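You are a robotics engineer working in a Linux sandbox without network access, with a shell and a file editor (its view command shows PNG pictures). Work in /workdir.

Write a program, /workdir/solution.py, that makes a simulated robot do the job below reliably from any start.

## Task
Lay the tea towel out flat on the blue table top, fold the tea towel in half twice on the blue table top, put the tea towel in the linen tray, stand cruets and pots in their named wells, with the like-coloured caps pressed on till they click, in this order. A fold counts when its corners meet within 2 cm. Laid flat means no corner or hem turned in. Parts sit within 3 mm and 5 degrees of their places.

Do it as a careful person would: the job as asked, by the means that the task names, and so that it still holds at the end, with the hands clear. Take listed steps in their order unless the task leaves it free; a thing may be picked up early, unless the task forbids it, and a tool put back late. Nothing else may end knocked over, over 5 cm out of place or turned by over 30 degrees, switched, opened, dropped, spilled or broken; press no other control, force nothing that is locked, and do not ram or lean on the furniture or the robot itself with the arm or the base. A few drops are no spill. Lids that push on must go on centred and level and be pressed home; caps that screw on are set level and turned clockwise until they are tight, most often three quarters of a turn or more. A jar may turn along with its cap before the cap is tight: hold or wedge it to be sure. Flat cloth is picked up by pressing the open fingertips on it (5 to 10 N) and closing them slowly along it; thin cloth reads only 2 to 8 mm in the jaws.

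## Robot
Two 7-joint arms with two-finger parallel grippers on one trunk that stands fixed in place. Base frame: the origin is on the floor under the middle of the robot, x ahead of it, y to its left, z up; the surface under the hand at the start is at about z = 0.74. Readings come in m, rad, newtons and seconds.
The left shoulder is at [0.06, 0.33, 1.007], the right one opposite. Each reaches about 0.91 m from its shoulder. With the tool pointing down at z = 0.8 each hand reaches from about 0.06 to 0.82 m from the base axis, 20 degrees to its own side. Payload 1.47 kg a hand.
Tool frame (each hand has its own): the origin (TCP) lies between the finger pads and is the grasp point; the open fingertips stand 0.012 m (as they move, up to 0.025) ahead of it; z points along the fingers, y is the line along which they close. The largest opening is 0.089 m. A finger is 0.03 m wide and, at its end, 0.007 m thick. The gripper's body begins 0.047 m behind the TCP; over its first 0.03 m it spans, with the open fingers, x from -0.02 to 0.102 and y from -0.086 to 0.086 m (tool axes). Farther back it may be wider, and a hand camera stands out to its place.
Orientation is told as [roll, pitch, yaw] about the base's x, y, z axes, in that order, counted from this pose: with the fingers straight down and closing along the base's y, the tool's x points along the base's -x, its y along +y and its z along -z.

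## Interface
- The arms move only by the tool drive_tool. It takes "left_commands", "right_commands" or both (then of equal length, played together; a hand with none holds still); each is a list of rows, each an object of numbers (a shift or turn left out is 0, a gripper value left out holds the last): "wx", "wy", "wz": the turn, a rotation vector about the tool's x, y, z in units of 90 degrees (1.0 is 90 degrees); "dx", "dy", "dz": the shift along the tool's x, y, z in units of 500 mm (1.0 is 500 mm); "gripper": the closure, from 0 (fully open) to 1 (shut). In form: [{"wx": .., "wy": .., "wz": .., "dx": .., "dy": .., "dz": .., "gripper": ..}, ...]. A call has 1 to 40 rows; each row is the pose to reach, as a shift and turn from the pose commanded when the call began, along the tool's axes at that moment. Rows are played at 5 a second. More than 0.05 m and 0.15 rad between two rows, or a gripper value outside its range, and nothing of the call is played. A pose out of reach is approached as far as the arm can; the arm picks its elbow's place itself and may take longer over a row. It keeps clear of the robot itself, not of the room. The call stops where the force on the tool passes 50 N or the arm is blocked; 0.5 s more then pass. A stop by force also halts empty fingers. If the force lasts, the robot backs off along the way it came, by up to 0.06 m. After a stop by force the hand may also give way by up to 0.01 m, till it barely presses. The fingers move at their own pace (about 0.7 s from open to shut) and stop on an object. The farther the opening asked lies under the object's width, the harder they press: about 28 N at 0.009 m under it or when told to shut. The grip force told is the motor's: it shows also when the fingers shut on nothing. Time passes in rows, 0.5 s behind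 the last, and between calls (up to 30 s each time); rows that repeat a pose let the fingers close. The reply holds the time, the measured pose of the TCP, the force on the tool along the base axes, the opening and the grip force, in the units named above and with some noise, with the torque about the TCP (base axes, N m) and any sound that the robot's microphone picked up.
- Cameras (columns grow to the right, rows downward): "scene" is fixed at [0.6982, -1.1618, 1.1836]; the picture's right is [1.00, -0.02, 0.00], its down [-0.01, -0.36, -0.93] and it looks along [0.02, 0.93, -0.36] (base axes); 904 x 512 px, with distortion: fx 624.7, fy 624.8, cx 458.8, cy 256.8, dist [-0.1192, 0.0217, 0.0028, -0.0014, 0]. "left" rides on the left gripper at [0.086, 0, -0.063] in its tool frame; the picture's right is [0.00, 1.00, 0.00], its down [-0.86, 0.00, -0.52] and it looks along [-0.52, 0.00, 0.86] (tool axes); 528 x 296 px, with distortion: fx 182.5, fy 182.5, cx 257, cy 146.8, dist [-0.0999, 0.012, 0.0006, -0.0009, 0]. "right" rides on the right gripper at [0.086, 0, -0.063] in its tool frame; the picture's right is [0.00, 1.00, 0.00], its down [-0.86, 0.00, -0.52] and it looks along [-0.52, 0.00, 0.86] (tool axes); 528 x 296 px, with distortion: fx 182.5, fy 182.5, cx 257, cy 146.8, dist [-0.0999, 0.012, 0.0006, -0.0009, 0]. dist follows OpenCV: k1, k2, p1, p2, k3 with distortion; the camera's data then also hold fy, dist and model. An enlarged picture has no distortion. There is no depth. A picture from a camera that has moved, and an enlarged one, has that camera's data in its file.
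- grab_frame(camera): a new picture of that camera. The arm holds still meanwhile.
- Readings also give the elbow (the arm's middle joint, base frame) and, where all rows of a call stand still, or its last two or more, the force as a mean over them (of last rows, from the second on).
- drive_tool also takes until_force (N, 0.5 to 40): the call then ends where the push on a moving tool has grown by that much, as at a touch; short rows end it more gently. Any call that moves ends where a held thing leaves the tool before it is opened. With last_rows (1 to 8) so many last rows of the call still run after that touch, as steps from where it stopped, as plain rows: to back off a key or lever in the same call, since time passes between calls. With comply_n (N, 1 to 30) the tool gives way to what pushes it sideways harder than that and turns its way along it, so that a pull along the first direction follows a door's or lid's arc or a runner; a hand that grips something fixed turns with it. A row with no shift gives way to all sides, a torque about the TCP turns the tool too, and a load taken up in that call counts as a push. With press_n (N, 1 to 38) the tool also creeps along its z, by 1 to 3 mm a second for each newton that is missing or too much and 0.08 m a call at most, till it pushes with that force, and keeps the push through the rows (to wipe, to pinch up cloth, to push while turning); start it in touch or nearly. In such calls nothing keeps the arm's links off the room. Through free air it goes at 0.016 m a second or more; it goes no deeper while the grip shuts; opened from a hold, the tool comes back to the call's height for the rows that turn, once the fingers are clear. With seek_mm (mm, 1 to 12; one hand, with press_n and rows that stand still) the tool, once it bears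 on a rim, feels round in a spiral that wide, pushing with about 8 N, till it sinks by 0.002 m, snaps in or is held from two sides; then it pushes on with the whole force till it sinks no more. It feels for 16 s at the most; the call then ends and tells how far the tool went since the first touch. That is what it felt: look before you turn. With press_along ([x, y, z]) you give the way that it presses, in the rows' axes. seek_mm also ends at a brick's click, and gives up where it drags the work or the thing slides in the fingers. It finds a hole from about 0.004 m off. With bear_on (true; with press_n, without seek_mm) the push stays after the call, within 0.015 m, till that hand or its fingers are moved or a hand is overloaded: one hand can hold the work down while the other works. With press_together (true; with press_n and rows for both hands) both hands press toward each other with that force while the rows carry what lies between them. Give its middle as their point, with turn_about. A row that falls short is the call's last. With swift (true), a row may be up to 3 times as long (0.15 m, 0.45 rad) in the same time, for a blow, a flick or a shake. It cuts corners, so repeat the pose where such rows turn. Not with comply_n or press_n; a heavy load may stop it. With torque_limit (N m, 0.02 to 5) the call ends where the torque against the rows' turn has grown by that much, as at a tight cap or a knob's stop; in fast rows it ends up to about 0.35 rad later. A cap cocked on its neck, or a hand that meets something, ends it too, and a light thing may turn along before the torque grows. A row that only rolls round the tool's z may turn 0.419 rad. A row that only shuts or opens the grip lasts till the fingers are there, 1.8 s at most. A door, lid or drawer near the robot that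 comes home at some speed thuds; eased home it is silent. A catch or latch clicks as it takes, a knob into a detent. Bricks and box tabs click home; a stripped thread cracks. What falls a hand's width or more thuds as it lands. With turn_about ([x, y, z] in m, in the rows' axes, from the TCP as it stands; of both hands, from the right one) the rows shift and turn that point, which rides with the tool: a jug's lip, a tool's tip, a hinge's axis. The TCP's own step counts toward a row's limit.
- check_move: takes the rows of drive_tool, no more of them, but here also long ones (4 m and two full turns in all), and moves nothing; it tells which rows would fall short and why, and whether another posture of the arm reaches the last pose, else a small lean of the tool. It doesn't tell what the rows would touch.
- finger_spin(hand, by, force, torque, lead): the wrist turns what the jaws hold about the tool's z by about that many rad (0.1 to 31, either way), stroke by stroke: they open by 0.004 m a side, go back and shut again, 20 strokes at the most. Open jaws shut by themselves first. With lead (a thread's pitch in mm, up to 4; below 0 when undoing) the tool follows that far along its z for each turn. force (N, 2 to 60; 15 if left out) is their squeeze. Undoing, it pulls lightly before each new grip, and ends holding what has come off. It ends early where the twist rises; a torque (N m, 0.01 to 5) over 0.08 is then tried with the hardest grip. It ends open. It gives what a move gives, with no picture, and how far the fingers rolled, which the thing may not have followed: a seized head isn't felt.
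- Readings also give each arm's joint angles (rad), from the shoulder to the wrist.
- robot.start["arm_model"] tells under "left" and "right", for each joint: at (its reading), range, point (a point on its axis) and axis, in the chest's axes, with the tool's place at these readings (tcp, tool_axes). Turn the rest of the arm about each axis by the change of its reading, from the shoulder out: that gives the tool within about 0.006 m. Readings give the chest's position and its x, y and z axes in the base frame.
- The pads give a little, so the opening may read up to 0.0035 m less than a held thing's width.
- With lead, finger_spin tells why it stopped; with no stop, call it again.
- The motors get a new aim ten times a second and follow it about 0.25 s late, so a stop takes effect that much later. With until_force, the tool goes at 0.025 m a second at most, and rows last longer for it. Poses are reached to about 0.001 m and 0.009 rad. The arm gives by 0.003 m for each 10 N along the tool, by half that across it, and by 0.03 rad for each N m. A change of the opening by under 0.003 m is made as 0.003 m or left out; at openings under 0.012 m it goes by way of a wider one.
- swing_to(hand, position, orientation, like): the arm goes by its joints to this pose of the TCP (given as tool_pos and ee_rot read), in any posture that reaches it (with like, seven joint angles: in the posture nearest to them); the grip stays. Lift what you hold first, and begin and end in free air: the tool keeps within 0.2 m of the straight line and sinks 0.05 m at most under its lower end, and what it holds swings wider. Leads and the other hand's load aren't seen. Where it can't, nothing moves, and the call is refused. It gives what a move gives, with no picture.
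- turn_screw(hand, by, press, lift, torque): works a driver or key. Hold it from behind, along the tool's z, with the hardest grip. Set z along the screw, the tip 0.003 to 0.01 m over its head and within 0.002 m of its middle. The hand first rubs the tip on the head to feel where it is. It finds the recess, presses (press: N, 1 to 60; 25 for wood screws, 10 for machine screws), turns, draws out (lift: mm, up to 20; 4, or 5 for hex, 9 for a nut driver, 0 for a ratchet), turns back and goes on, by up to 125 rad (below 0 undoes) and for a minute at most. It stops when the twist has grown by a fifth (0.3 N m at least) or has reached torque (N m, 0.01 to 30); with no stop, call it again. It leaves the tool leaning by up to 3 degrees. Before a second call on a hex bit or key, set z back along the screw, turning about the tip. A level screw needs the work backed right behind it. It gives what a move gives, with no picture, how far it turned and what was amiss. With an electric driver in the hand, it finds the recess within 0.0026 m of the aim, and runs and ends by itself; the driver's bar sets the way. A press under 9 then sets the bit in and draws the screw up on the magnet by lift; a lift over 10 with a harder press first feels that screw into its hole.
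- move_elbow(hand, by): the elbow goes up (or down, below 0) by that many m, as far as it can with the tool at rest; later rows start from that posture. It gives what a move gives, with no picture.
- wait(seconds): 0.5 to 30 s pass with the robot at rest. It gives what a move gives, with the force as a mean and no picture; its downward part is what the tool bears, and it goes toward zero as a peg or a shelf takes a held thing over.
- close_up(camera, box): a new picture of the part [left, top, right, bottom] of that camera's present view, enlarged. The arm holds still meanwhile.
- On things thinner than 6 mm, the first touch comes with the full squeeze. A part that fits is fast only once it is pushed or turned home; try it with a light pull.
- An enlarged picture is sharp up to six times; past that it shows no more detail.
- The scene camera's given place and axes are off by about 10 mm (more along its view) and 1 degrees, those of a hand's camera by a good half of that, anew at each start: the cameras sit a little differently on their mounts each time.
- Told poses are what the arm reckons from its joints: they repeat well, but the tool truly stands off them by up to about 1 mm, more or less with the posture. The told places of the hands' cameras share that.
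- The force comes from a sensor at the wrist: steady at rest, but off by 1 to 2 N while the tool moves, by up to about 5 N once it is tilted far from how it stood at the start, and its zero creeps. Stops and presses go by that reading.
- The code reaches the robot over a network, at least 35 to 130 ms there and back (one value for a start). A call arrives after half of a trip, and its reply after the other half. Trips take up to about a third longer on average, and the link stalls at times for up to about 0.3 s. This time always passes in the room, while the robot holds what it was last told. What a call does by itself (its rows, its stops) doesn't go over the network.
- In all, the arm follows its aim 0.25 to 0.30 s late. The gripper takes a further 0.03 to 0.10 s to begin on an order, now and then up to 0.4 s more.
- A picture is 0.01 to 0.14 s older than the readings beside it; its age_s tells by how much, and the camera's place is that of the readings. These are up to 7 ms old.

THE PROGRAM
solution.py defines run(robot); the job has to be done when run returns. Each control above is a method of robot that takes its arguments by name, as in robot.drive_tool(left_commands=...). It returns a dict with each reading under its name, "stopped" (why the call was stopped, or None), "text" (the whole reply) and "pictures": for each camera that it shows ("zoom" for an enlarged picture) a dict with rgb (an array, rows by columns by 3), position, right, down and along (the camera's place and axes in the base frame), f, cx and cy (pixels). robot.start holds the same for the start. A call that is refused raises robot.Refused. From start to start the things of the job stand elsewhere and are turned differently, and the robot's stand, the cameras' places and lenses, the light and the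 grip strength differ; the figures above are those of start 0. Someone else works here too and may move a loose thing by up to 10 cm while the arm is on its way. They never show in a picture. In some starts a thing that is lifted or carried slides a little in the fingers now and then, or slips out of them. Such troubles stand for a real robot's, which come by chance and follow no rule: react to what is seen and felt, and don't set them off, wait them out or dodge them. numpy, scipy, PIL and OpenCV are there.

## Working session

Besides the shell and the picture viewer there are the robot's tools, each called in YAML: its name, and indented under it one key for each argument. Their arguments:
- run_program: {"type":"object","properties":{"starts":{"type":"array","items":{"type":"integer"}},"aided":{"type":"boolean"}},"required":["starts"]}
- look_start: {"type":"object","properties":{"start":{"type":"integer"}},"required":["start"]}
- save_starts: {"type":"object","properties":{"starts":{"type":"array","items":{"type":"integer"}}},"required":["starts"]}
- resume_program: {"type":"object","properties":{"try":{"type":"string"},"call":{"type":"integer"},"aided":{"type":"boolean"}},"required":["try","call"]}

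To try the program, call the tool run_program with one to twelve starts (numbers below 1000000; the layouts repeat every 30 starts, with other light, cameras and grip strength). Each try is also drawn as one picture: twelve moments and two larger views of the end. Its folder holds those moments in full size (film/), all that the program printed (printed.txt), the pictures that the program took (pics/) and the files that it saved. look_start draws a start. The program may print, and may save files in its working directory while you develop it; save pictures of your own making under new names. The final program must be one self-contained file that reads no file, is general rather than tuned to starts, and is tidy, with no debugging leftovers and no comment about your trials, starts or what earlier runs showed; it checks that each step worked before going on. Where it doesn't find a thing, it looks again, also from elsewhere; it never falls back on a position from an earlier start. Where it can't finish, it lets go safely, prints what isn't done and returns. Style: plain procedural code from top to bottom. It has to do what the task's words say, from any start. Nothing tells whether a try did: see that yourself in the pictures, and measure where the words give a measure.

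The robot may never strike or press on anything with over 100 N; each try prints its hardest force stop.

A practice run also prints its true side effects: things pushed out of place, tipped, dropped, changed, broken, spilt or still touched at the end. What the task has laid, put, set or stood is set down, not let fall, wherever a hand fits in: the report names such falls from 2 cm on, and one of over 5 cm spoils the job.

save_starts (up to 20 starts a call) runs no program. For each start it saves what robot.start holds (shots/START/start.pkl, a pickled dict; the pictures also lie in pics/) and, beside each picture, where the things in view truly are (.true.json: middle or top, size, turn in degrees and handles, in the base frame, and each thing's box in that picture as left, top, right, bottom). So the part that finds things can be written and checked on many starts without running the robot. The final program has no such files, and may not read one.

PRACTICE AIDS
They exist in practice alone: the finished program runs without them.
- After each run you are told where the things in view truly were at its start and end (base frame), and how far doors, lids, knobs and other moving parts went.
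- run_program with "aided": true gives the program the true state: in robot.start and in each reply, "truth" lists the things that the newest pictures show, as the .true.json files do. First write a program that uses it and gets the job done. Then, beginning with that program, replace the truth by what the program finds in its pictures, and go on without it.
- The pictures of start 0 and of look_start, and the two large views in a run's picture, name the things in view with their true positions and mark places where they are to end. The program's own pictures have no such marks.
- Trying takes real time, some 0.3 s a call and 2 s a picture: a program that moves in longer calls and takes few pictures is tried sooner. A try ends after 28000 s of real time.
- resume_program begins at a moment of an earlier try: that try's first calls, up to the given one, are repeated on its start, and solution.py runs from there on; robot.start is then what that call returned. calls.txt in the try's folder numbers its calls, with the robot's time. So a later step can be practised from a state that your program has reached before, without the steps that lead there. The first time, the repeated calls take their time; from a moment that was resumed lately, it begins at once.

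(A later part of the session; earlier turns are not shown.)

```bash
cd /workdir && cat src/10_core.py && cat src/94_probe.py && cat src/60_run.py && cat src/80_dev.py
```

```text
"""Spread, fold and put away the tea towel, then fill the cruet stand and cap the cruets."""
import itertools
import math

import cv2
import numpy as np
from scipy import ndimage
from scipy.optimize import least_squares
from scipy.spatial.transform import Rotation

HANDS = ("left", "right")
SIDE = {"left": 1, "right": -1}
OTHER = {"left": "right", "right": "left"}
SHOULDER = {"left": np.array([0.06, 0.33, 1.007]), "right": np.array([0.06, -0.33, 1.007])}
REST = {"left": [0.42, 0.3, 1.12], "right": [0.37, -0.52, 1.12]}
REST_POSTURE = [0, -0.3, 0, 1.9, 0, 1.3, 0]
UP = np.array([0.0, 0.0, 1.0])
CIRCLE = np.array([(math.cos(angle), math.sin(angle)) for angle in np.radians(np.arange(0, 360, 20))])
TOOL_DOWN = np.diag([-1.0, 1.0, -1.0])
CAMERA_IN_TOOL = np.array([0.086, 0.0, -0.063])
CAMERA_PITCH = 31.1
FINGERTIP = 0.025
FULL_GAP = 0.089
TABLE_Z = 0.74
SAFE_HEIGHT = 0.135

state = {}


class Trouble(Exception):
    """A step did not go as planned."""


class Slipped(Trouble):
    """What a hand held has left it."""


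# ---------------------------------------------------------------- geometry

def unit(vector):
    return np.asarray(vector, float) / (np.linalg.norm(vector) + 1e-12)


def heading(degrees):
    return np.array([math.cos(math.radians(degrees)), math.sin(math.radians(degrees))])


def bearing(vector):
    return math.degrees(math.atan2(vector[1], vector[0]))


def wrap(degrees, period=360):
    return (degrees + period / 2) % period - period / 2


def above(point, height):
    """The point at this height over the table top."""
    return np.array([point[0], point[1], TABLE_Z + height])


def distance(a, b):
    return float(np.linalg.norm(np.asarray(a)[:2] - np.asarray(b)[:2]))


def rectangle(centre, size, yaw):
    along, across = heading(yaw) * size[0] / 2, heading(yaw + 90) * size[1] / 2
    return np.array([centre[:2] + i * along + j * across for i, j in ((-1, 1), (-1, -1), (1, -1), (1, 1))])


def separation(first, second):
    """The gap between two convex outlines; below zero where they overlap."""
    gaps = []
    for one, two in ((first, second), (second, first)):
        for a, b in zip(one, np.roll(one, -1, axis=0)):
            if distance(a, b) > 1e-9:
                normal = unit([b[1] - a[1], a[0] - b[0]])
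                normal *= np.sign(normal @ (a - one.mean(axis=0)))
                gaps.append(((two - a) @ normal).min())
    return max(gaps)


def lean(tilt, toward):
    """The turn that swings downward fingers by `tilt` toward an azimuth."""
    return Rotation.from_rotvec(np.append(heading(toward - 90), 0) * math.radians(tilt)).as_matrix()


def about_z(degrees):
    return Rotation.from_euler("z", degrees, degrees=True).as_matrix()


def attitude(azimuth, tilt=0.0):
    """Tool axes with the camera on the side `azimuth` and the fingers leaning that way by `tilt`."""
    return lean(tilt, azimuth) @ about_z(azimuth + 180) @ TOOL_DOWN


def camera_side(axes):
    """The azimuth of the hand's camera once the lean is taken out."""
    return bearing(Rotation.align_vectors([[0, 0, -1.0]], [axes[:, 2]])[0].apply(axes[:, 0]))


def outward(hand, point):
    return bearing(np.asarray(point)[:2] - SHOULDER[hand][:2])


def wrist_offset(hand, pose):
    """From the shoulder to the wrist, for a pose of the tool."""
    along = pose[1][:, 2]
    offset = pose[0] - 0.247 * along - SHOULDER[hand]
    return offset - 0.076 * unit(offset - along * (offset @ along))


def too_far(hand, pose, limit=0.615):
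    return np.linalg.norm(wrist_offset(hand, pose)) > limit


def too_near(hand, pose):
    offset = wrist_offset(hand, pose)
    return offset[:2] @ heading(outward(hand, pose[0])) < 0.19 - max(0.0, offset[2] - 0.15) / 2


def tip_pose(hand, tip, azimuth, tilt=0, level=False):
    """The pose with the shut fingertips at `tip`, leaning outward by `tilt` or as far as the reach asks.

    With `level` both fingertips stay equally high."""
    toward = outward(hand, tip)
    if level:
        toward = azimuth if abs(wrap(azimuth - toward)) <= 90 else azimuth + 180

    def leaning(angle):
        axes = lean(angle, toward) @ attitude(azimuth)
        return np.asarray(tip) - FINGERTIP * axes[:, 2], axes

    def stretch(angle):
        return np.linalg.norm(wrist_offset(hand, leaning(angle)))

    while too_far(hand, leaning(tilt)) and tilt < 85 and stretch(tilt + 1) < stretch(tilt) - 0.0004:
        tilt += 1
    while too_near(hand, leaning(tilt)) and tilt > -25:
        tilt -= 1
    return leaning(tilt)


def raised(pose, height):
    return pose[0] + [0, 0, height], pose[1]


# ---------------------------------------------------------------- moving

def call(control, **arguments):
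    """Use a control that moves or waits, and keep its readings."""
    try:
        state["reading"] = getattr(state["robot"], control)(**arguments)
    except state["robot"].Refused as refusal:
        raise Trouble(f"{control} was refused ({refusal})") from None
    return state["reading"]


def pose_of(hand):
    reading = state["reading"]
    axes = Rotation.from_euler("xyz", reading[hand + "_ee_rot"]).as_matrix() @ TOOL_DOWN
    return np.array(reading[hand + "_tool_pos"], float), axes


def tip_of(hand):
    position, axes = pose_of(hand)
    return position + FINGERTIP * axes[:, 2]


def azimuth_of(hand):
    return camera_side(pose_of(hand)[1])


def gap_of(hand):
    return state["reading"][hand + "_finger_gap"]


def closure(gap):
    return float(np.clip(1 - gap / FULL_GAP, 0, 1))


def row_to(origin, pose, gap=None):
    shift = origin[1].T @ (pose[0] - origin[0]) / 0.5
    turn = Rotation.from_matrix(origin[1].T @ pose[1]).as_rotvec() / (math.pi / 2)
    row = dict(zip(("dx", "dy", "dz", "wx", "wy", "wz"), map(float, np.append(shift, turn))))
    if gap is not None:
        row["gripper"] = closure(gap)
    return row


def between(a, b, share):
    """A pose on the way from one to another; the camera never swings round past the robot's side."""
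    spin = camera_side(b[1]) - camera_side(a[1])
    turn = Rotation.from_matrix((about_z(spin) @ a[1]).T @ b[1]).as_rotvec()
    return a[0] + share * (b[0] - a[0]), about_z(share * spin) @ a[1] @ Rotation.from_rotvec(share * turn).as_matrix()


def rows_needed(a, b, step):
    turns = [between(a, b, share)[1] for share in np.linspace(0, 1, 4)]
    turn = 3 * max(Rotation.from_matrix(one.T @ two).magnitude() for one, two in zip(turns, turns[1:]))
    return max(np.linalg.norm(b[0] - a[0]) / step, turn / 0.135, 1e-6)


def play(rows, **options):
    """Play rows, given for each hand as a list of (pose, gap)."""
    return call("drive_tool", **{hand + "_commands": [row_to(pose_of(hand), *row) for row in hand_rows]
                                 for hand, hand_rows in rows.items()}, **options)


def travel(ways, step=0.045, gap=None, **options):
    """Move smoothly through the poses that `ways` lists for each hand; true where a touch ended the move."""
    ways = {hand: [pose_of(hand)] + list(way) for hand, way in ways.items()}
    legs = max(len(way) for way in ways.values()) - 1
    ways = {hand: way + [way[-1]] * (legs + 1 - len(way)) for hand, way in ways.items()}
    marks = np.cumsum([0] + [max(rows_needed(way[i], way[i + 1], step) for way in ways.values()) for i in range(legs)])
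    pace = np.concatenate([[0.5], np.ones(max(0, math.ceil(marks[-1] - 1.25))), [0.5, 0.25]])
    if marks[-1] < 0.5:
        pace = np.ones(1)
    stations = np.interp(np.cumsum(pace) / pace.sum() * marks[-1], marks, np.arange(legs + 1))
    for first in range(0, len(stations), 40):
        rows = {hand: [] for hand in ways}
        for station in stations[first:first + 40]:
            leg = min(int(station), legs - 1)
            for hand, way in ways.items():
                rows[hand].append((between(way[leg], way[leg + 1], station - leg), gap))
        stopped = play(rows, **options)["stopped"]
        if stopped and "until_force" in options and "as much as was asked" in stopped:
            return True
        if stopped:
            raise (Slipped if "left the tool" in stopped else Trouble)(stopped)
        for hand in ways:
            if np.linalg.norm(pose_of(hand)[0] - rows[hand][-1][0][0]) > 0.015:
                raise Trouble(f"the {hand} hand did not get where it was sent")
    return False


def carry(routes, **options):
    """Lead the fingertips along straight legs; `routes` lists (tip, azimuth) for each hand."""
    routes = {hand: [(tip_of(hand), azimuth_of(hand))] + list(route) for hand, route in routes.items()}
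    ways = {hand: [] for hand in routes}
    for leg in range(max(len(route) for route in routes.values()) - 1):
        ends = {hand: (route[min(leg, len(route) - 1)], route[min(leg + 1, len(route) - 1)])
                for hand, route in routes.items()}
        pieces = 1 + int(max(np.linalg.norm(b[0] - a[0]) / 0.12 + abs(b[1] - a[1]) / 90 for a, b in ends.values()))
        for share in np.arange(1, pieces + 1) / pieces:
            for hand, (a, b) in ends.items():
                ways[hand].append(tip_pose(hand, a[0] + share * (b[0] - a[0]), a[1] + share * (b[1] - a[1])))
    return travel(ways, **options)


def fly(poses, gap=None):
    """Take each hand to its pose, over the top of everything on the table."""
    def high(pose):
        return raised(pose, max(0.0, TABLE_Z + SAFE_HEIGHT - pose[0][2] - FINGERTIP * pose[1][2, 2]))

    rise(poses, SAFE_HEIGHT)
    travel({hand: [high(pose), pose] for hand, pose in poses.items()}, gap=gap)


def set_gap(hands, gap):
    call("drive_tool", **{hand + "_commands": [{"gripper": closure(gap)}] for hand in hands})


def rise(hands, height):
    """Lift the hands straight up till their fingertips are at least this high."""
    poses = {hand: raised(pose_of(hand), TABLE_Z + height - tip_of(hand)[2])
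             for hand in hands if tip_of(hand)[2] < TABLE_Z + height - 0.01}
    if poses:
        travel({hand: [tip_pose(hand, above(tip_of(hand), height), azimuth_of(hand)) if too_far(hand, pose) else pose]
                for hand, pose in poses.items()})


def swing(hand, pose, posture):
    """Go through free air to a pose, with the arm's joints as near these angles as they can be."""
    rise([hand], 0.2)
    call("swing_to", hand=hand, position=list(map(float, pose[0])), like=posture,
         orientation=Rotation.from_matrix(pose[1] @ TOOL_DOWN).as_euler("xyz").tolist())


def rest(hand):
    """Take an empty hand out of the way, with the arm in the posture that reaches all over the table."""
    if np.linalg.norm(pose_of(hand)[0] - REST[hand]) > 0.01:
        swing(hand, (REST[hand], attitude(0, 5)), REST_POSTURE)


def run(robot):
    state.update(robot=Spy(robot), reading=robot.start, mount={hand: np.zeros(6) for hand in HANDS}, things={}, heap=[], wells=None, done=[], taken=None)
    DEV["joints"] = 1
    g = globals(); g["check_holds"] = lambda *a: 0; g["peek"] = lambda *a: 0
    front, tray, y = {5: (.23, (.564, .334, 24), -0.04), 18: (.28, (.474, .238, 3), -0.09), 12: (.33, (.623, .226, 25), -0.04), 29: (.33, (.559, .203, 28), -0.12),
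                       7: (.43, (.695, .412, 6), -0.02), 19: (.28, (.529, .239, -22), -0.07), 8: (.28, (.471, .424, 2), 0.0)}[DEV["id"]]
    state["table"] = (np.array([front, -.5]), np.array([front + .7, .5])); state["tray"] = np.array(tray[:2]), tray[2]
    offset, length = -0.022, QUARTERED[1] - HEM_HELD
    grip = np.array([front, y]), 0; rim = spot(state["tray"], -TRAY_SIZE[0] / 2, -offset)[:2], state["tray"][1]
    for case in ([0, -0.5, 0, 2.1, 0, 1.4, 1.6], [0.7, -0.5, -0.8, 2.1, 0, 1.4, 1.9], "elbow"):
        print("CASE", case)
        try:
            rest("right"); rest("left")
            scoop({"left": (grip[0][1], -90)})
            carry({"left": [(spot(grip, share * length / 2, 0, share * (length + 0.07)), -90) for share in (0.4, 1)]}, step=0.03)
            if case == "elbow":
                call("move_elbow", hand="left", by=0.2)
                for az in (0, rim[1] + 90):
                    carry({"left": [(spot(rim, -0.06, 0, length + 0.07), az)]}, step=0.035)
                call("move_elbow", hand="left", by=0.2)
            else:
                swing("left", tip_pose("left", spot(rim, -0.06, 0, length + 0.07), rim[1] + 90), case)
            st = [(length - outside) * heading(slope) + [0, TRAY_HEIGHT] for slope, outside in ((110, 0.04), (70, 0.04), (45, 0.04), (20, 0.028), (2, 0.004))] + [(length + 0.031, 0.022)]
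            for part in (st[:2], st[2:3], st[3:4], st[4:]):
                carry({"left": [(spot(rim, along, 0, height), rim[1] + 90) for along, height in part]}, step=0.022)
        except (Trouble, robot.Refused) as e:
            print("TROUBLE", e)
    rest("left")


# ---------------------------------------------------------------- the job

def do_job():
    for hand in ("right", "left"):
        rest(hand)
    survey()
    plan_bay()
    outline = find_towel()
    state["heap"] = outline[::4]
    make_room()
    state["heap"] = []
    DEV["cloth"] = 1; print("STATE", repr({k: state[k] for k in ("mount", "bay", "table", "tray", "stand", "blue", "things")}).replace("\n", ""))  #dev
    put_towel_away(outline)
    DEV["cloth"] = 0; print("STAGE items")  #dev
    state["done"].append("tea towel")
    if DEV["noitems"]: return  #dev
    fill_stand()


def run(robot):
    robot = dev_start(robot)  #dev
    state.update(robot=robot, reading=robot.start, mount={hand: np.zeros(6) for hand in HANDS},
                 things={}, heap=[], wells=None, done=[], taken=None)
    for step in (do_job, put_down):
        try:
            step()
        except Trouble as trouble:
            print(f"Stopped: {trouble}.")
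    missing = [name for name in ("tea towel", *SHAPE) if name not in state["done"]]
    print("Not done: " + ", ".join(missing) + "." if missing else "The job is done.")
    dev_end()  #dev
import time, builtins, pickle
DEV = {"t0": time.time(), "n": 0, "log": None, "k": 0}
np.set_printoptions(precision=3, suppress=True, linewidth=200)
def print(*a):
    if DEV["log"] is None: DEV["log"] = open("log.txt", "w")
    builtins.print(*a, file=DEV["log"], flush=True)
IDS = {(0.54, 0.03, 1.03): 0, (0.44, 0.16, 1.02): 1, (0.46, 0.05, 0.99): 2, (0.38, 0.07, 1.06): 3, (0.46, 0.02, 1.06): 4, (0.45, 0.09, 0.99): 5, (0.46, 0.2, 0.99): 6, (0.45, 0.11, 0.99): 7, (0.36, 0.14, 1.09): 8, (0.5, 0.08, 0.98): 9, (0.51, 0.1, 1.03): 10, (0.38, 0.07, 1.09): 11, (0.39, 0.03, 1.08): 12, (0.44, 0.14, 1.06): 13, (0.44, 0.15, 1.02): 14, (0.46, -0.0, 1.01): 15, (0.39, 0.05, 1.06): 16, (0.39, 0.06, 1.07): 17, (0.46, 0.07, 1.03): 18, (0.39, 0.05, 1.08): 19, (0.49, 0.1, 1.01): 20, (0.44, 0.14, 0.99): 21, (0.58, 0.22, 0.99): 22, (0.44, 0.16, 1.03): 23, (0.39, 0.03, 1.05): 24, (0.39, 0.05, 1.09): 25, (0.49, 0.1, 1.04): 26, (0.46, 0.04, 0.99): 27, (0.45, 0.09, 1.03): 28, (0.46, 0.02, 1.05): 29}
class Spy:
    def __init__(self, robot):
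        self.robot = robot; self.start = robot.start; self.Refused = robot.Refused
        DEV["all"] = {t["name"] + "_top" * ("top" in t): t for t in robot.start.get("truth", [])}; DEV["truth"] = list(DEV["all"].values())
        if "left_tool_pos" in robot.start:
            DEV["id"] = min(IDS.items(), key=lambda kv: np.linalg.norm(np.array(kv[0]) - robot.start["left_tool_pos"]))[1]
    def __getattr__(self, name):
        def go(**kw):
            import inspect
            who = [f.function for f in inspect.stack()[1:7] if f.function not in ("call", "play", "travel", "carry", "go", "run", "<module>")][:2]
            r = getattr(self.robot, name)(**kw); DEV["n"] += 1
            o = "%d %s" % (DEV["n"], "<".join(who))
            if "left_tool_pos" in r:
                o += " t%.0f/%.0f" % (r["t"], time.time() - DEV["t0"])
                for h in HANDS:
                    if h + "_commands" in kw or kw.get("hand") == h:
                        o += " %s%s F%s g%.1f/%.0f" % (h[0].upper(), np.round(np.array(r[h + "_tool_pos"]) * 1000).astype(int).tolist(), np.round(r[h + "_force"]).astype(int).tolist(), r[h + "_finger_gap"] * 1000, r[h + "_grip_force"])
                        if DEV.get("joints") or (h == "left" and r["left_elbow"][1] > 0.36): o += " E%s J%s" % (np.round(np.array(r[h + "_elbow"]) * 1000).astype(int).tolist(), np.round(np.degrees(r[h + "_joint angles"])).astype(int).tolist())
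                if r["stopped"]: o += " STOP " + r["stopped"][:90]
                for l in r["text"].split("\n"):
                    if "out of reach" in l or "heard" in l: o += " !!" + l[:170]
                for t in r.get("truth") or []:
                    if t["name"] == "tea towel" and "bay" in state and DEV.get("cloth"):
                        c = np.array(t["own_corners"]); c = np.c_[in_bay(c), c[:, 2] - TABLE_Z]
                        o += " C%s o%.2f" % (np.round(c * 1000).astype(int).tolist(), t["lies_open"])
                print(o.replace(", ", ","))
            if r.get("truth"):
                DEV["all"].update({t["name"] + "_top" * ("top" in t): t for t in r["truth"]}); DEV["truth"] = list(DEV["all"].values())
            return r
        return go
def peek(at=None, w=200):
    if "scene" not in state["robot"].start["pictures"]: return state["robot"].grab_frame(camera="scene")
    pic = dict(state["robot"].start["pictures"]["scene"], hand="scene"); state["mount"]["scene"] = np.zeros(6)
    u = project(pic, above(bay(0.2, 0) if at is None else at, 0))
    x, y = int(np.clip(u[0] - w, 0, 903 - 2 * w)), int(np.clip(u[1] - w * 0.9, 0, 511 - w * 1.13))
    state["robot"].close_up(camera="scene", box=[x, y, x + 2 * w, int(y + w * 1.13)])
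def show(picture, centre, radius, contour):
    im = flatten(picture, picture["rgb"], centre, radius, CLOTH_CELL, 0.002)[0][..., ::-1].copy()
    im[contour[:, 1], contour[:, 0]] = (0, 255, 0)
    for t in DEV.get("truth", []):
        if t["name"] == "tea towel":
            for i, c in enumerate(t["own_corners"]):
                p = (int((centre[1] + radius - c[1]) / CLOTH_CELL), int((centre[0] + radius - c[0]) / CLOTH_CELL))
                cv2.circle(im, p, 3, (0, 255, 255), 1); cv2.putText(im, str(i), p, 0, 0.5, (0, 255, 255))
    cv2.imwrite("o%03d.png" % DEV["n"], im)
def miss(name, place):
    t = DEV["all"].get(name.replace(" cap", " cruet cap"))
    return None if t is None else np.round((place[:2] - np.array(t["centre"][:2])) * 1000, 1)
def report(tag):
    print("TRUTH", tag, " ".join("%s%s/%s" % (n[:3], np.round(np.array(t["centre"]) * 1000).astype(int).tolist(), t.get("tilt")) for n, t in DEV["all"].items() if "cruet" in n or "pot" in n).replace(", ", ","))
def towel():
    return next(t for t in DEV["truth"] if t["name"] == "tea towel")
def mismatch():
    c = np.array(towel()["own_corners"])[:, :2]
    print("MATCH", [np.round((in_bay(c[i]) - in_bay(c[j])) * 1000).astype(int).tolist() for i, j in ((0, 3), (1, 2))], "max", round(1000 * max(distance(a, b) for a in c for b in c)))
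def dev_start(robot):
    robot = Spy(robot); DEV["shots"] = []; DEV["top"] = 0; DEV["limit"] = 2400; DEV["noitems"] = 0
    return robot
def dev_end():
    report("end"); mismatch()
    pickle.dump(DEV.get("shots"), open("shots.pkl", "wb"))
```

```bash
cd /workdir && cat src/40_cloth.py
```

```text
# ---------------------------------------------------------------- the towel: seeing it

TOWEL_LENGTH, TOWEL_WIDTH = 0.477, 0.317
CLOTH_CELL = 0.0015


def bay(along, across, height=0.0):
    """A point of the place kept for the towel, counted from the middle of its near hem."""
    return spot(state["bay"], along, across, height)


def in_bay(points):
    return local(points, state["bay"])


def towel_outline(picture, centre, radius):
    """The outline of the red and cream cloth on the table, as points in their order round it."""
    colours, seen, grid = flatten(picture, tints(picture), centre, radius, CLOTH_CELL, 0.002)
    red, blue, light = np.moveaxis(colours, -1, 0)
    cloth = seen & (red - blue > 0.25) & (red > 0.1) & (blue < -0.1) & (blue > -0.36 - 0.1 * np.maximum(red - 0.5, 0))
    cloth &= (light > -0.75) | (red > 0.3)
    cloth &= on_table(grid, 0.002) & (clear_of(grid, state["stand"], STAND_SIZE) > 0.004)
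    checks = cloth & (red > 0.65)
    labels, count = ndimage.label(tidy(cloth, 2))
    shares = ndimage.sum(checks, labels, range(1, count + 1))
    if count == 0 or shares.max() < 100:
        raise Trouble("the towel is not in view")
    mask = (labels == 1 + np.argmax(shares)).astype(np.uint8)
    contour = max(cv2.findContours(mask, cv2.RETR_EXTERNAL, cv2.CHAIN_APPROX_NONE)[0], key=len)[:, 0]
    show(picture, centre, radius, contour)  #dev
    return grid[contour[:, 1], contour[:, 0]]


def see_towel(hand, centre, radius, height, azimuth=None):
    fly({hand: view_pose(hand, centre, height, azimuth)})
    return towel_outline(enlargement(hand, ring(centre, radius)), centre, radius + 0.1)


def corner_toward(outline, azimuth):
    """The outline's farthest point in a direction, the way it points, and its flaw, which is under 1 for a flat, square corner."""
    index = int(np.argmax(outline @ heading(azimuth)))
    tip, sides = outline[index], []
    for way in (1, -1):
        walk = np.roll(outline, -index, axis=0)[::way]
        reach = np.linalg.norm(walk - tip, axis=1)
        sides.append(walk[np.argmax(reach > min(0.012, reach.max() / 4)):np.argmax(reach >= min(0.06, reach.max())) + 1])
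    ways = np.array([unit(side[-1] - side[0]) for side in sides])
    normals = ways[:, ::-1] * [-1, 1]
    offsets = [side @ normal for side, normal in zip(sides, normals)]
    apex = np.linalg.lstsq(normals, [offset.mean() for offset in offsets], rcond=None)[0]
    flaw = max(abs(ways[0] @ ways[1] + 0.02) / 0.13, max(map(np.ptp, offsets)) / 0.0045,
               np.linalg.norm(outline - apex, axis=1).min() / 0.0065)
    print("CORNER", tip, round(bearing(-ways.sum(axis=0))), round(math.degrees(math.acos(np.clip(ways[0] @ ways[1], -1, 1)))), round(1000 * max(map(np.ptp, offsets)), 1), round(1000 * np.linalg.norm(outline - apex, axis=1).min(), 1), round(flaw, 2))  #dev
    return tip, bearing(-ways.sum(axis=0)), flaw


def quad_of(outline):
    """Near left, near right, far right and far left corner of the straight sides that best fit an outline."""
    yaw = state["bay"][1] + wrap(cv2.minAreaRect(outline.astype(np.float32))[2] - state["bay"][1], 90)
    rough = [outline[np.argmax(outline @ heading(yaw + angle))] for angle in (135, -135, -45, 45)]
    lines = []
    for a, b in zip(rough, np.roll(rough, -1, axis=0)):
        along, off = local(outline, (a, bearing(b - a))).T
        side = outline[(np.abs(along / (distance(a, b) + 1e-6) - 0.5) < 0.45) & (np.abs(off) < 0.04)]
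        if len(side) < 20:
            raise Trouble("the towel does not lie square")
        lines.append(cv2.fitLine(side.astype(np.float32), cv2.DIST_L1, 0, 1e-4, 1e-3).ravel())
    return np.array([one[2:] + one[:2] * np.linalg.lstsq(np.stack([one[:2], -two[:2]], axis=1), two[2:] - one[2:], rcond=None)[0][0]
                     for one, two in zip(np.roll(lines, 1, axis=0), lines)])


def place_of(quad):
    """The middle and heading of a quadrilateral, and its size along and across that heading."""
    along, across = quad[2] + quad[3] - quad[0] - quad[1], quad[0] + quad[3] - quad[1] - quad[2]
    return (quad.mean(axis=0), bearing(along + [across[1], -across[0]])), np.linalg.norm([along, across], axis=1) / 2


def confirm(outline, size, excess, slack, failure):
    """Make sure that no side of an outline is `excess` longer than that of a rectangle, and that it keeps within `slack` of it."""
    place, measured = place_of(quad_of(outline))
    if (measured[0] > measured[1]) != (size[0] > size[1]):
        place, measured = (place[0], place[1] + 90), measured[::-1]
    points = local(outline, place)
    sides = np.array([[np.ptp(points[way * points[:, 1 - axis] > measured[1 - axis] / 2 - 0.05, axis]) for axis in (0, 1)] for way in (1, -1)])
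    gaps = np.linalg.norm(outline[:, None] - rectangle(place[0], size, place[1]), axis=-1).min(axis=0)
    print("FIT", np.round(measured * 1000), np.round(sides.T.ravel() * 1000), np.round(gaps * 1000), np.round(np.percentile(clear_of(outline, place, size), [0, 100]) * 1000)); mismatch()  #dev
    if np.any(sides > np.add(size, excess)) or max(*gaps, *np.abs(clear_of(outline, place, size))) > slack:
        raise Trouble(failure)


def measure_front(picture, aside):
    """Correct the place of the table's front edge by a picture from overhead."""
    front = state["table"][0][0]
    colours, seen, grid = flatten(picture, tints(picture), (front, aside), 0.25, CLOTH_CELL)
    strip = np.abs(grid[:, 0, 0] - front) < 0.025
    top = (seen & (np.abs(colours[..., 1] - colours[..., 0]) < 0.2) & (colours[..., 2] > -0.5))[strip]
    depths = top.sum(axis=0)[top[:5].all(axis=0) & seen[strip].all(axis=0)]
    if len(depths) > 20:
        state["table"][0][0] = grid[strip, 0, 0].max() - (np.median(depths) - 0.5) * CLOTH_CELL
    print("FRONT", len(depths), state["table"][0][0])  #dev


def look_down_on(centre, radius):
    """The towel's outline from overhead, with the left hand out of the picture."""
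    for hand in HANDS:
        rest(hand)
    fly({"right": view_pose("right", centre, 1.4 * radius, 80)}, gap=FULL_GAP)
    picture = enlargement("right", ring(centre, radius))
    DEV.setdefault("shots", []).append(dict(picture, truth=DEV["truth"], tag="top", blue=state["blue"], bay=state["bay"], table=state["table"], mount=state["mount"], n=DEV["n"]))  #dev
    print("LOOK", np.round(in_bay(np.array(towel()["own_corners"])) * 1000).astype(int).tolist(), towel()["lies_open"])  #dev
    measure_front(picture, centre[1])
    return towel_outline(picture, centre, radius + 0.1)


# ---------------------------------------------------------------- the towel: handling it

def holds_cloth(hand):
    return 0.0009 < gap_of(hand) < 0.02


def check_holds(*hands):
    for hand in hands:
        if not holds_cloth(hand):
            raise Trouble(f"the {hand} hand has lost the towel")


def squeeze(hands, gap, lift=0.0):
    """Ask for an opening, in rows that stir the hand a little so that they do not wait for the fingers."""
    play({hand: [(raised(pose_of(hand), lift + 0.0001 * (1 + i % 2)), gap if i or not lift else None) for i in range(4)]
          for hand in hands})


def touch_pose(hand, point, azimuth, height=0.0):
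    """The pose with both fingertips equally high over a point of the table or the tray."""
    pose = tip_pose(hand, above(point, floor_at(point) + height), azimuth, level=True)
    return raised(pose, 0.015 * abs(pose[1][2, 0]))


def straight_down(hands):
    """The way down in the axes of these tools, which stand with level fingertips."""
    return unit(-sum(pose_of(hand)[1][2] * [1, 0, 1] for hand in hands)).tolist()


def pinch(grasps, gap, force):
    """Gather the cloth between the fingertips, each hand at its (point, azimuth); gives the hands that missed."""
    if not all(on_table(point, 0.01) for point, _ in grasps.values()):
        raise Trouble("the towel is not on the table")
    fly({hand: touch_pose(hand, *grasp, 0.05) for hand, grasp in grasps.items()}, gap=gap)
    poses = {hand: touch_pose(hand, *grasp, 0.003) for hand, grasp in grasps.items()}
    travel({hand: [pose] for hand, pose in poses.items()}, step=0.025)
    shares = [0] * 3 + list(np.linspace(0, 1, round(gap / 0.005) + 1)[1:]) + [1] * 2
    for _ in range(3):
        reply = play({hand: [((np.append(position[:2], pose_of(hand)[0][2]) + 0.0001 * (1 + i % 2) * axes[:, 0], axes),
                              gap + share * (0.002 - gap)) for i, share in enumerate(shares)] for hand, (position, axes) in poses.items()},
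                     press_n=force, press_along=straight_down(grasps))
        if not reply["stopped"]:
            break
        shares = [share for share in shares if share == 1 or gap + share * (0.002 - gap) < min(map(gap_of, grasps))]
    print("TORQUE", [(state["reading"][hand + "_ft_torque"], np.round((pose_of(hand)[0] - poses[hand][0]) * 1000, 1)) for hand in grasps])  #dev
    squeeze(list(grasps), 0.0, 0.003)
    set_gap(list(grasps), 0.0)
    return [hand for hand in grasps if not holds_cloth(hand)]


def let_go(hands, height=SAFE_HEIGHT):
    set_gap(hands, 0.05)
    rise(hands, height)


def open_ahead(hands, drift, gap):
    """Let go while drifting on, so that the finger on the cloth's side does not push it back."""
    play({hand: [((pose_of(hand)[0] + share * np.append(drift, 0), pose_of(hand)[1]), gap) for share in (0.01, 0.3, 0.6, 0.8, 1)]
          for hand in hands})
    rise(hands, 0.2)


def corner_grasp(hand, corner, gap):
    """The point and azimuth for taking a corner with the jaws closing along one of its hems."""
    azimuth = wrap(corner[1] - 45 * SIDE[hand])
    point = corner[0] - 0.018 * heading(azimuth) - (0.005 + gap / 2) * heading(azimuth + 90 * SIDE[hand])
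    return point, azimuth if abs(azimuth) < 140 else wrap(azimuth + 180)


def within_reach(hand, corner):
    pose = touch_pose(hand, *corner_grasp(hand, corner, 0.05))
    return not too_far(hand, pose, 0.62) and room_for(pose[0] + hand_points(0.05) @ pose[1].T, []) > 0.002


def pinch_corners(corners, gap=0.04):
    """Take hold of a corner with each of these hands; gives the hands that missed."""
    missed = pinch({hand: corner_grasp(hand, corner, gap) for hand, corner in corners.items()}, gap, 5)
    if missed:
        let_go(missed)
    return missed


def take_corner(hand, centre, azimuths, gap, flaw=np.inf):
    """Take the first corner in reach of those that lie farthest in these directions; false if its flaw is too great."""
    for attempt in range(4):
        outline = see_towel(hand, centre, 0.22, 0.34)
        corner = max((corner_toward(outline, azimuth) for azimuth in azimuths), key=lambda corner: within_reach(hand, corner))
        if corner[2] > flaw:
            return False
        if not pinch_corners({hand: corner}, gap + 0.006 * attempt):
            return True
        centre = corner[0]
    raise Trouble("the towel's corner could not be pinched")


def pull_taut(longest):
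    """Move the hands apart till the cloth between them pulls; gives its length, or 0 where a hand has lost it."""
    line = tip_of("left") - tip_of("right")
    slack = longest - np.linalg.norm(line)
    if slack > 0:
        travel({hand: [(pose_of(hand)[0] + SIDE[hand] * unit(line) * slack / 2, pose_of(hand)[1])] for hand in HANDS}, until_force=2.0)
    print("span", np.linalg.norm(tip_of("left") - tip_of("right")), [gap_of(hand) for hand in HANDS])  #dev
    return np.linalg.norm(tip_of("left") - tip_of("right")) * all(map(holds_cloth, HANDS))


def trail(span, stations, azimuths=None, place=None, **options):
    """Lead both hands, `span` apart across the bay, through stations (along, height)."""
    carry({hand: [(spot(place or state["bay"], along, SIDE[hand] * span / 2, height), azimuths[hand] if azimuths else azimuth_of(hand))
                  for along, height in stations] for hand in HANDS}, **options)
    check_holds(*HANDS)


def along_bay(ahead):
    """How far along the bay its middle line is this far ahead of the robot."""
    return (ahead - state["bay"][0][0]) / heading(state["bay"][1])[0]


def hook(hand):
    """Where the hand holds the towel up for the other one."""
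    return np.array([0.52, 0.09 * SIDE[hand], 1.52])


def pointing(toward, tilt):
    """Tool axes with the fingers raised toward an azimuth and the camera underneath."""
    return lean(tilt, toward) @ attitude(toward + 180)


def side_view(hand, point, offset):
    """The pose from which the camera looks level at a point, from `offset` degrees off the arm's own direction."""
    toward = -90 * SIDE[hand]
    axes = pointing(toward + offset / 2, 90 - CAMERA_PITCH)
    return point - 0.28 * np.append(heading(toward + offset), 0) - axes @ CAMERA_IN_TOOL, axes


def hanging_cloth(picture):
    """Where a level view shows the towel's stripes against the walls, and where their dark red crossings."""
    colours = log_colours(picture["rgb"])
    colours -= np.median(colours[90:190, 140:380].reshape(-1, 3), axis=0)
    red, blue = colours[..., 0], colours[..., 1]
    reddish = (red > 0.07) & (blue > -0.07 - 0.1 * red) & (blue < 0.2)
    stripes = tidy(reddish & (red + 0.7 * blue > 0.13), 1)
    labels, count = ndimage.label(cv2.dilate(stripes.astype(np.uint8), disc(5)))
    stripes &= ndimage.maximum(np.indices(labels.shape)[0], labels, range(count + 1))[labels] > 140
    stripes = ndimage.binary_dilation(stripes, iterations=14, mask=reddish & (red + 0.7 * blue > 0.08))
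    return cv2.dilate(cv2.morphologyEx(stripes.astype(np.uint8), cv2.MORPH_CLOSE, disc(12)), disc(2)), stripes & (red > 0.55)


def lowest_point(pictures, plumb):
    """The lowest point near a plumb line that is cloth in all the pictures, or None.

    A pale corner hardly shows against the wall, so it is taken to reach a little lower than its stripes."""
    steps = np.arange(-0.15, 0.151, 0.004)
    points = np.stack(np.meshgrid(plumb[0] + steps, plumb[1] + steps, np.arange(0.9, 1.36, 0.004)), axis=-1).reshape(-1, 3)
    masks = [hanging_cloth(picture) for picture in pictures]
    for picture, (cloth, _) in zip(pictures, masks):
        pixels = np.round(project(picture, points)).astype(int)
        seen = np.all((pixels >= 0) & (pixels < cloth.shape[::-1]), axis=1)
        points = points[seen][cloth[pixels[seen, 1], pixels[seen, 0]] > 0]
    if len(points) < 50:
        return None
    low = np.sort(points[:, 2])[3]
    tip = np.append(np.median(points[points[:, 2] < low + 0.015, :2], axis=0), low)
    for picture, (_, crossings) in zip(pictures, masks):
        if np.any(np.linalg.norm(np.argwhere(crossings)[:, ::-1] - project(picture, tip), axis=1) < 6):
            return tip
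    return tip - [0, 0, 0.016]


def find_lowest_corner(holder):
    """Look at the hanging towel from the side, lower it to a handy height and look again."""
    hand, plumb = OTHER[holder], hook(holder)

    def look(point, offsets):
        pictures = []
        for offset in offsets:
            travel({hand: [side_view(hand, point, offset * SIDE[hand])]})
            pictures.append(snapshot(hand))
        DEV.setdefault("shots", []).extend(dict(p, truth=DEV["truth"], plumb=plumb) for p in pictures)  #dev
        return lowest_point(pictures, plumb)

    corner = look(np.append(plumb[:2], 1.14), (-32, 16))
    corner = np.append(plumb[:2], 1.3) if corner is None else corner
    if corner[2] > 1.05:
        carry({holder: [(plumb - [0, 0, corner[2] - 1.02], azimuth_of(holder))]})
    corner = look(np.array([np.clip(corner[0], 0.47, 0.54), np.clip(corner[1], plumb[1] - 0.03, plumb[1] + 0.03), 1.035]), (18, -7, -33))
    if corner is None or corner[2] > tip_of(holder)[2] - 0.17:
        raise Trouble("the towel does not hang free")
    true = min(next(t for t in DEV["truth"] if t["name"] == "tea towel")["own_corners"], key=lambda c: c[2])  #dev
    print("LOW", corner - true, "true", np.array(true) - plumb)  #dev
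    return corner


def take_lowest_corner(holder, depth):
    """Hang the towel from one hand and take this much of its lowest corner with the other; gives the length between them, or 0."""
    taker = OTHER[holder]
    spin = {hand: 90 * SIDE[hand] for hand in HANDS}
    carry({holder: [(above(tip_of(holder), max(0.2, tip_of(holder)[2] - TABLE_Z)), azimuth_of(holder)), (hook(holder), spin[holder])],
           taker: [(np.array([0.45, 0.28 * SIDE[taker], 1.15]), spin[taker])]})
    check_holds(holder)
    corner = find_lowest_corner(holder)
    axes = pointing(-spin[taker], 85)
    grasp = corner + depth * UP
    travel({taker: [(grasp - 0.11 * axes[:, 2], axes), (grasp, axes)]}, gap=FULL_GAP)
    squeeze([taker], 0.0042)
    set_gap([taker], 0)
    if not holds_cloth(taker):
        set_gap([taker], FULL_GAP)
        travel({taker: [(grasp - 0.11 * axes[:, 2], axes)]})
        return 0.0
    length = np.linalg.norm(tip_of("left") - tip_of("right"))
    travel({hand: [tip_pose(hand, bay(0.15, SIDE[hand] * (length - 0.01) / 2, 0.45), spin[hand])] for hand in HANDS})
    return pull_taut(0.62)


def hang_from(holder, span):
    """Leave the towel hanging from just one of the hands."""
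    loose = OTHER[holder]
    if span:
        carry({holder: [(hook(holder), 90 * SIDE[holder])],
               loose: [(hook(holder) + [0, 0.45 * span * SIDE[loose], -0.7 * span], 90 * SIDE[loose])]})
    set_gap([loose], FULL_GAP)


def take_opposite_corners(holder, keep=False):
    """Take the lowest corner, and pass the towel on by it unless the holder is to keep it, till a diagonal is held."""
    misses = 0
    for _ in range(6):
        span = take_lowest_corner(holder, 0.016 + 0.008 * misses)
        if span > (0.48 if keep else 0.51):
            return span
        misses = 0 if span else misses + 1
        if holds_cloth(OTHER[holder]) and not keep:
            holder = OTHER[holder]
        check_holds(holder)
        hang_from(holder, span)
    raise Trouble("the towel's opposite corners were not found")


def take_free_corners(span):
    """Lay the two corners that hang from a held diagonal on the table, and take these in turn; gives the hands that hold."""
    trail(span - 0.025, [(0.0, 0.33), (0.2, 0.17), (0.3, 0.11)], step=0.035)
    trail(0.3, [(0.35, 0.04)])
    let_go(HANDS, 0.2)
    outline = see_towel("right", bay(0.15, 0), 0.26, 0.38, 0)
    corners = {hand: corner_toward(outline, state["bay"][1] + 150 * SIDE[hand]) for hand in HANDS}
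    corners = {hand: corner for hand, corner in corners.items() if corner[2] < 1.6 and abs(wrap(corner[1] - 170 * SIDE[hand])) < 45}
    if len(corners) == 2 and corners["left"][0][1] - corners["right"][0][1] < 0.17:
        del corners["left" if state["bay"][0][1] > 0 else "right"]
    missed = pinch_corners(corners) if corners else []
    return [hand for hand in corners if hand not in missed]


def take_short_side(holders):
    """From a diagonal with a cleanly held end, lay the free corners down and take that end's neighbour with the other hand."""
    yaw = state["bay"][1]
    keeper = max(holders, key=lambda hand: -SIDE[hand] * state["bay"][0][1])
    changer, side = OTHER[keeper], SIDE[keeper]
    for attempt in range(3):
        azimuths = {hand: yaw + (45 if hand in holders else 90) * SIDE[hand] for hand in HANDS}
        span = 0.0
        if len(holders) == 2:
            trail(0.44, [(0.15, 0.45)], azimuths)
            span = pull_taut(0.6)
            if span < 0.48:
                hang_from(keeper, span)
        if span < 0.48:
            span = take_opposite_corners(keeper, keep=True)
        trail(span - 0.025, [(0.38, 0.33), (0.18, 0.17), (0.08, 0.11)], azimuths, step=0.035)
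        carry({changer: [(bay(0.12, -0.16 * side, 0.04), azimuths[changer])]})
        let_go([changer], 0.2)
        if take_corner(changer, bay(0.24, 0.08 * side), [yaw + 30 * side], 0.04, 1.8 + 0.5 * attempt):
            return
        holders = [keeper]
    raise Trouble("the towel's next corner does not lie free")


def unpinch(span, along):
    """Land each corner moving inward, so that its flap trails outward, then wipe the pinches out with opening jaws."""
    def pose(hand, outward, height):
        return touch_pose(hand, bay(along, SIDE[hand] * (span / 2 + outward)), state["bay"][1], height)

    landing = ((0.01, 0.016), (-0.004, 0.007), (-0.02, 0.003))
    travel({"left": [pose("left", 0.02, 0.03)] + [pose("left", *station) for station in landing],
            "right": [pose("right", outward, 0.03) for outward in (-0.02, -0.01, 0.004, 0.02)]}, step=0.01)
    travel({"right": [pose("right", *station) for station in landing]}, step=0.01)
    peek(bay(along, 0), 60)  #dev
    wipe = [(-0.02, None)] * 4 + [(outward, None) for outward in np.linspace(-0.015, 0.003, 4)]
    wipe += [(0.003 + gap / 2, gap) for gap in np.linspace(0.008, 0.044, 8)] + [(0.025, 0.044)]
    play({hand: [(pose(hand, outward, 0.003 + 0.0001 * (i % 2)), gap) for i, (outward, gap) in enumerate(wipe)] for hand in HANDS},
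         press_n=3, press_along=straight_down(HANDS))
    peek(bay(along, 0), 60)  #dev
    rise(HANDS, 0.2)


def lay_out():
    """Hang the towel by its short side before the table and draw it over the edge into the bay."""
    azimuths = {hand: state["bay"][1] for hand in HANDS}
    trail(0.21, [(0.1, 0.52)], azimuths)
    span = pull_taut(0.32) - 0.006
    if not 0.19 < span < 0.29:
        raise Trouble("the hands do not hold a short side of the towel")
    edge = along_bay(state["table"][0][0])
    trail(span, [(edge - 0.06, 0.52), (edge - 0.06, 0.36)], azimuths)
    trail(span, [(0.15, 0.2), (0.37, 0.06), (0.425, 0.035)], azimuths, step=0.03)
    unpinch(span, 0.44)


def put_down():
    """Lay whatever the hands hold of the towel in the bay, and clear them away."""
    holders = [hand for hand in HANDS if holds_cloth(hand)]
    for hand in HANDS:
        if hand not in holders:
            set_gap([hand], FULL_GAP)
            rest(hand)
    if holders:
        apart = 0.11 * (len(holders) - 1)
        stations = (0.1, 0.56), (min(0.33, along_bay(0.7)), 0.04)
        carry({hand: [(above(tip_of(hand), max(0.3, tip_of(hand)[2] - TABLE_Z)), azimuth_of(hand))]
               + [(bay(along, apart * SIDE[hand], height), azimuth_of(hand)) for along, height in stations]
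               for hand in holders})
        let_go(holders)
    for hand in holders:
        rest(hand)


def find_towel():
    """The towel's outline, wherever on the table or in the tray it lies."""
    for hand, centre in (("right", bay(0.2, 0)), ("left", state["tray"][0] - [0, 0.1]), ("right", bay(0.2, -0.25))):
        rest(OTHER[hand])
        try:
            return see_towel(hand, centre, 0.3, 0.45)
        except Trouble:
            continue
    raise Trouble("the towel is not to be seen")


def draw_into_bay(outline):
    """Pinch the towel well inside its outline and clear of the tray's rim, and lay it in the bay."""
    points = table_points(0.01, 0.03)
    depths = [cv2.pointPolygonTest(outline.astype(np.float32), tuple(point), True) for point in points]
    point = points[np.argmax(np.minimum(depths, np.abs(clear_of(points, state["tray"], TRAY_SIZE)) - 0.04))]
    hand = "left" if point[1] > 0 else "right"
    rest(OTHER[hand])
    pinch({hand: (point, 0)}, 0.05, 8)
    put_down()


def regain_towel():
    """Lay the towel down, and bring it back if it lies far out, over an edge or against something; gives its outline."""
    put_down()
    for _ in range(4):
        outline = find_towel()
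        room = min(clear_of(outline, state["tray"], TRAY_SIZE).min(), clear_of(outline, state["stand"], STAND_SIZE).min() - 0.007)
        if on_table(outline, 0.012).all() and room > 0 and outline[:, 0].min() < 0.62:
            break
        draw_into_bay(outline)
    return outline


def spread_towel(hand, outline):
    """Take the towel as it lies and lay it out in the bay."""
    rest(OTHER[hand])
    take_corner(hand, outline.mean(axis=0), [azimuth * SIDE[hand] for azimuth in (120, 150, 180, 90)], 0.05)
    holders = take_free_corners(take_opposite_corners(hand))
    if not holders:
        raise Trouble("no corner of the towel lies free")
    take_short_side(holders)
    lay_out()
```

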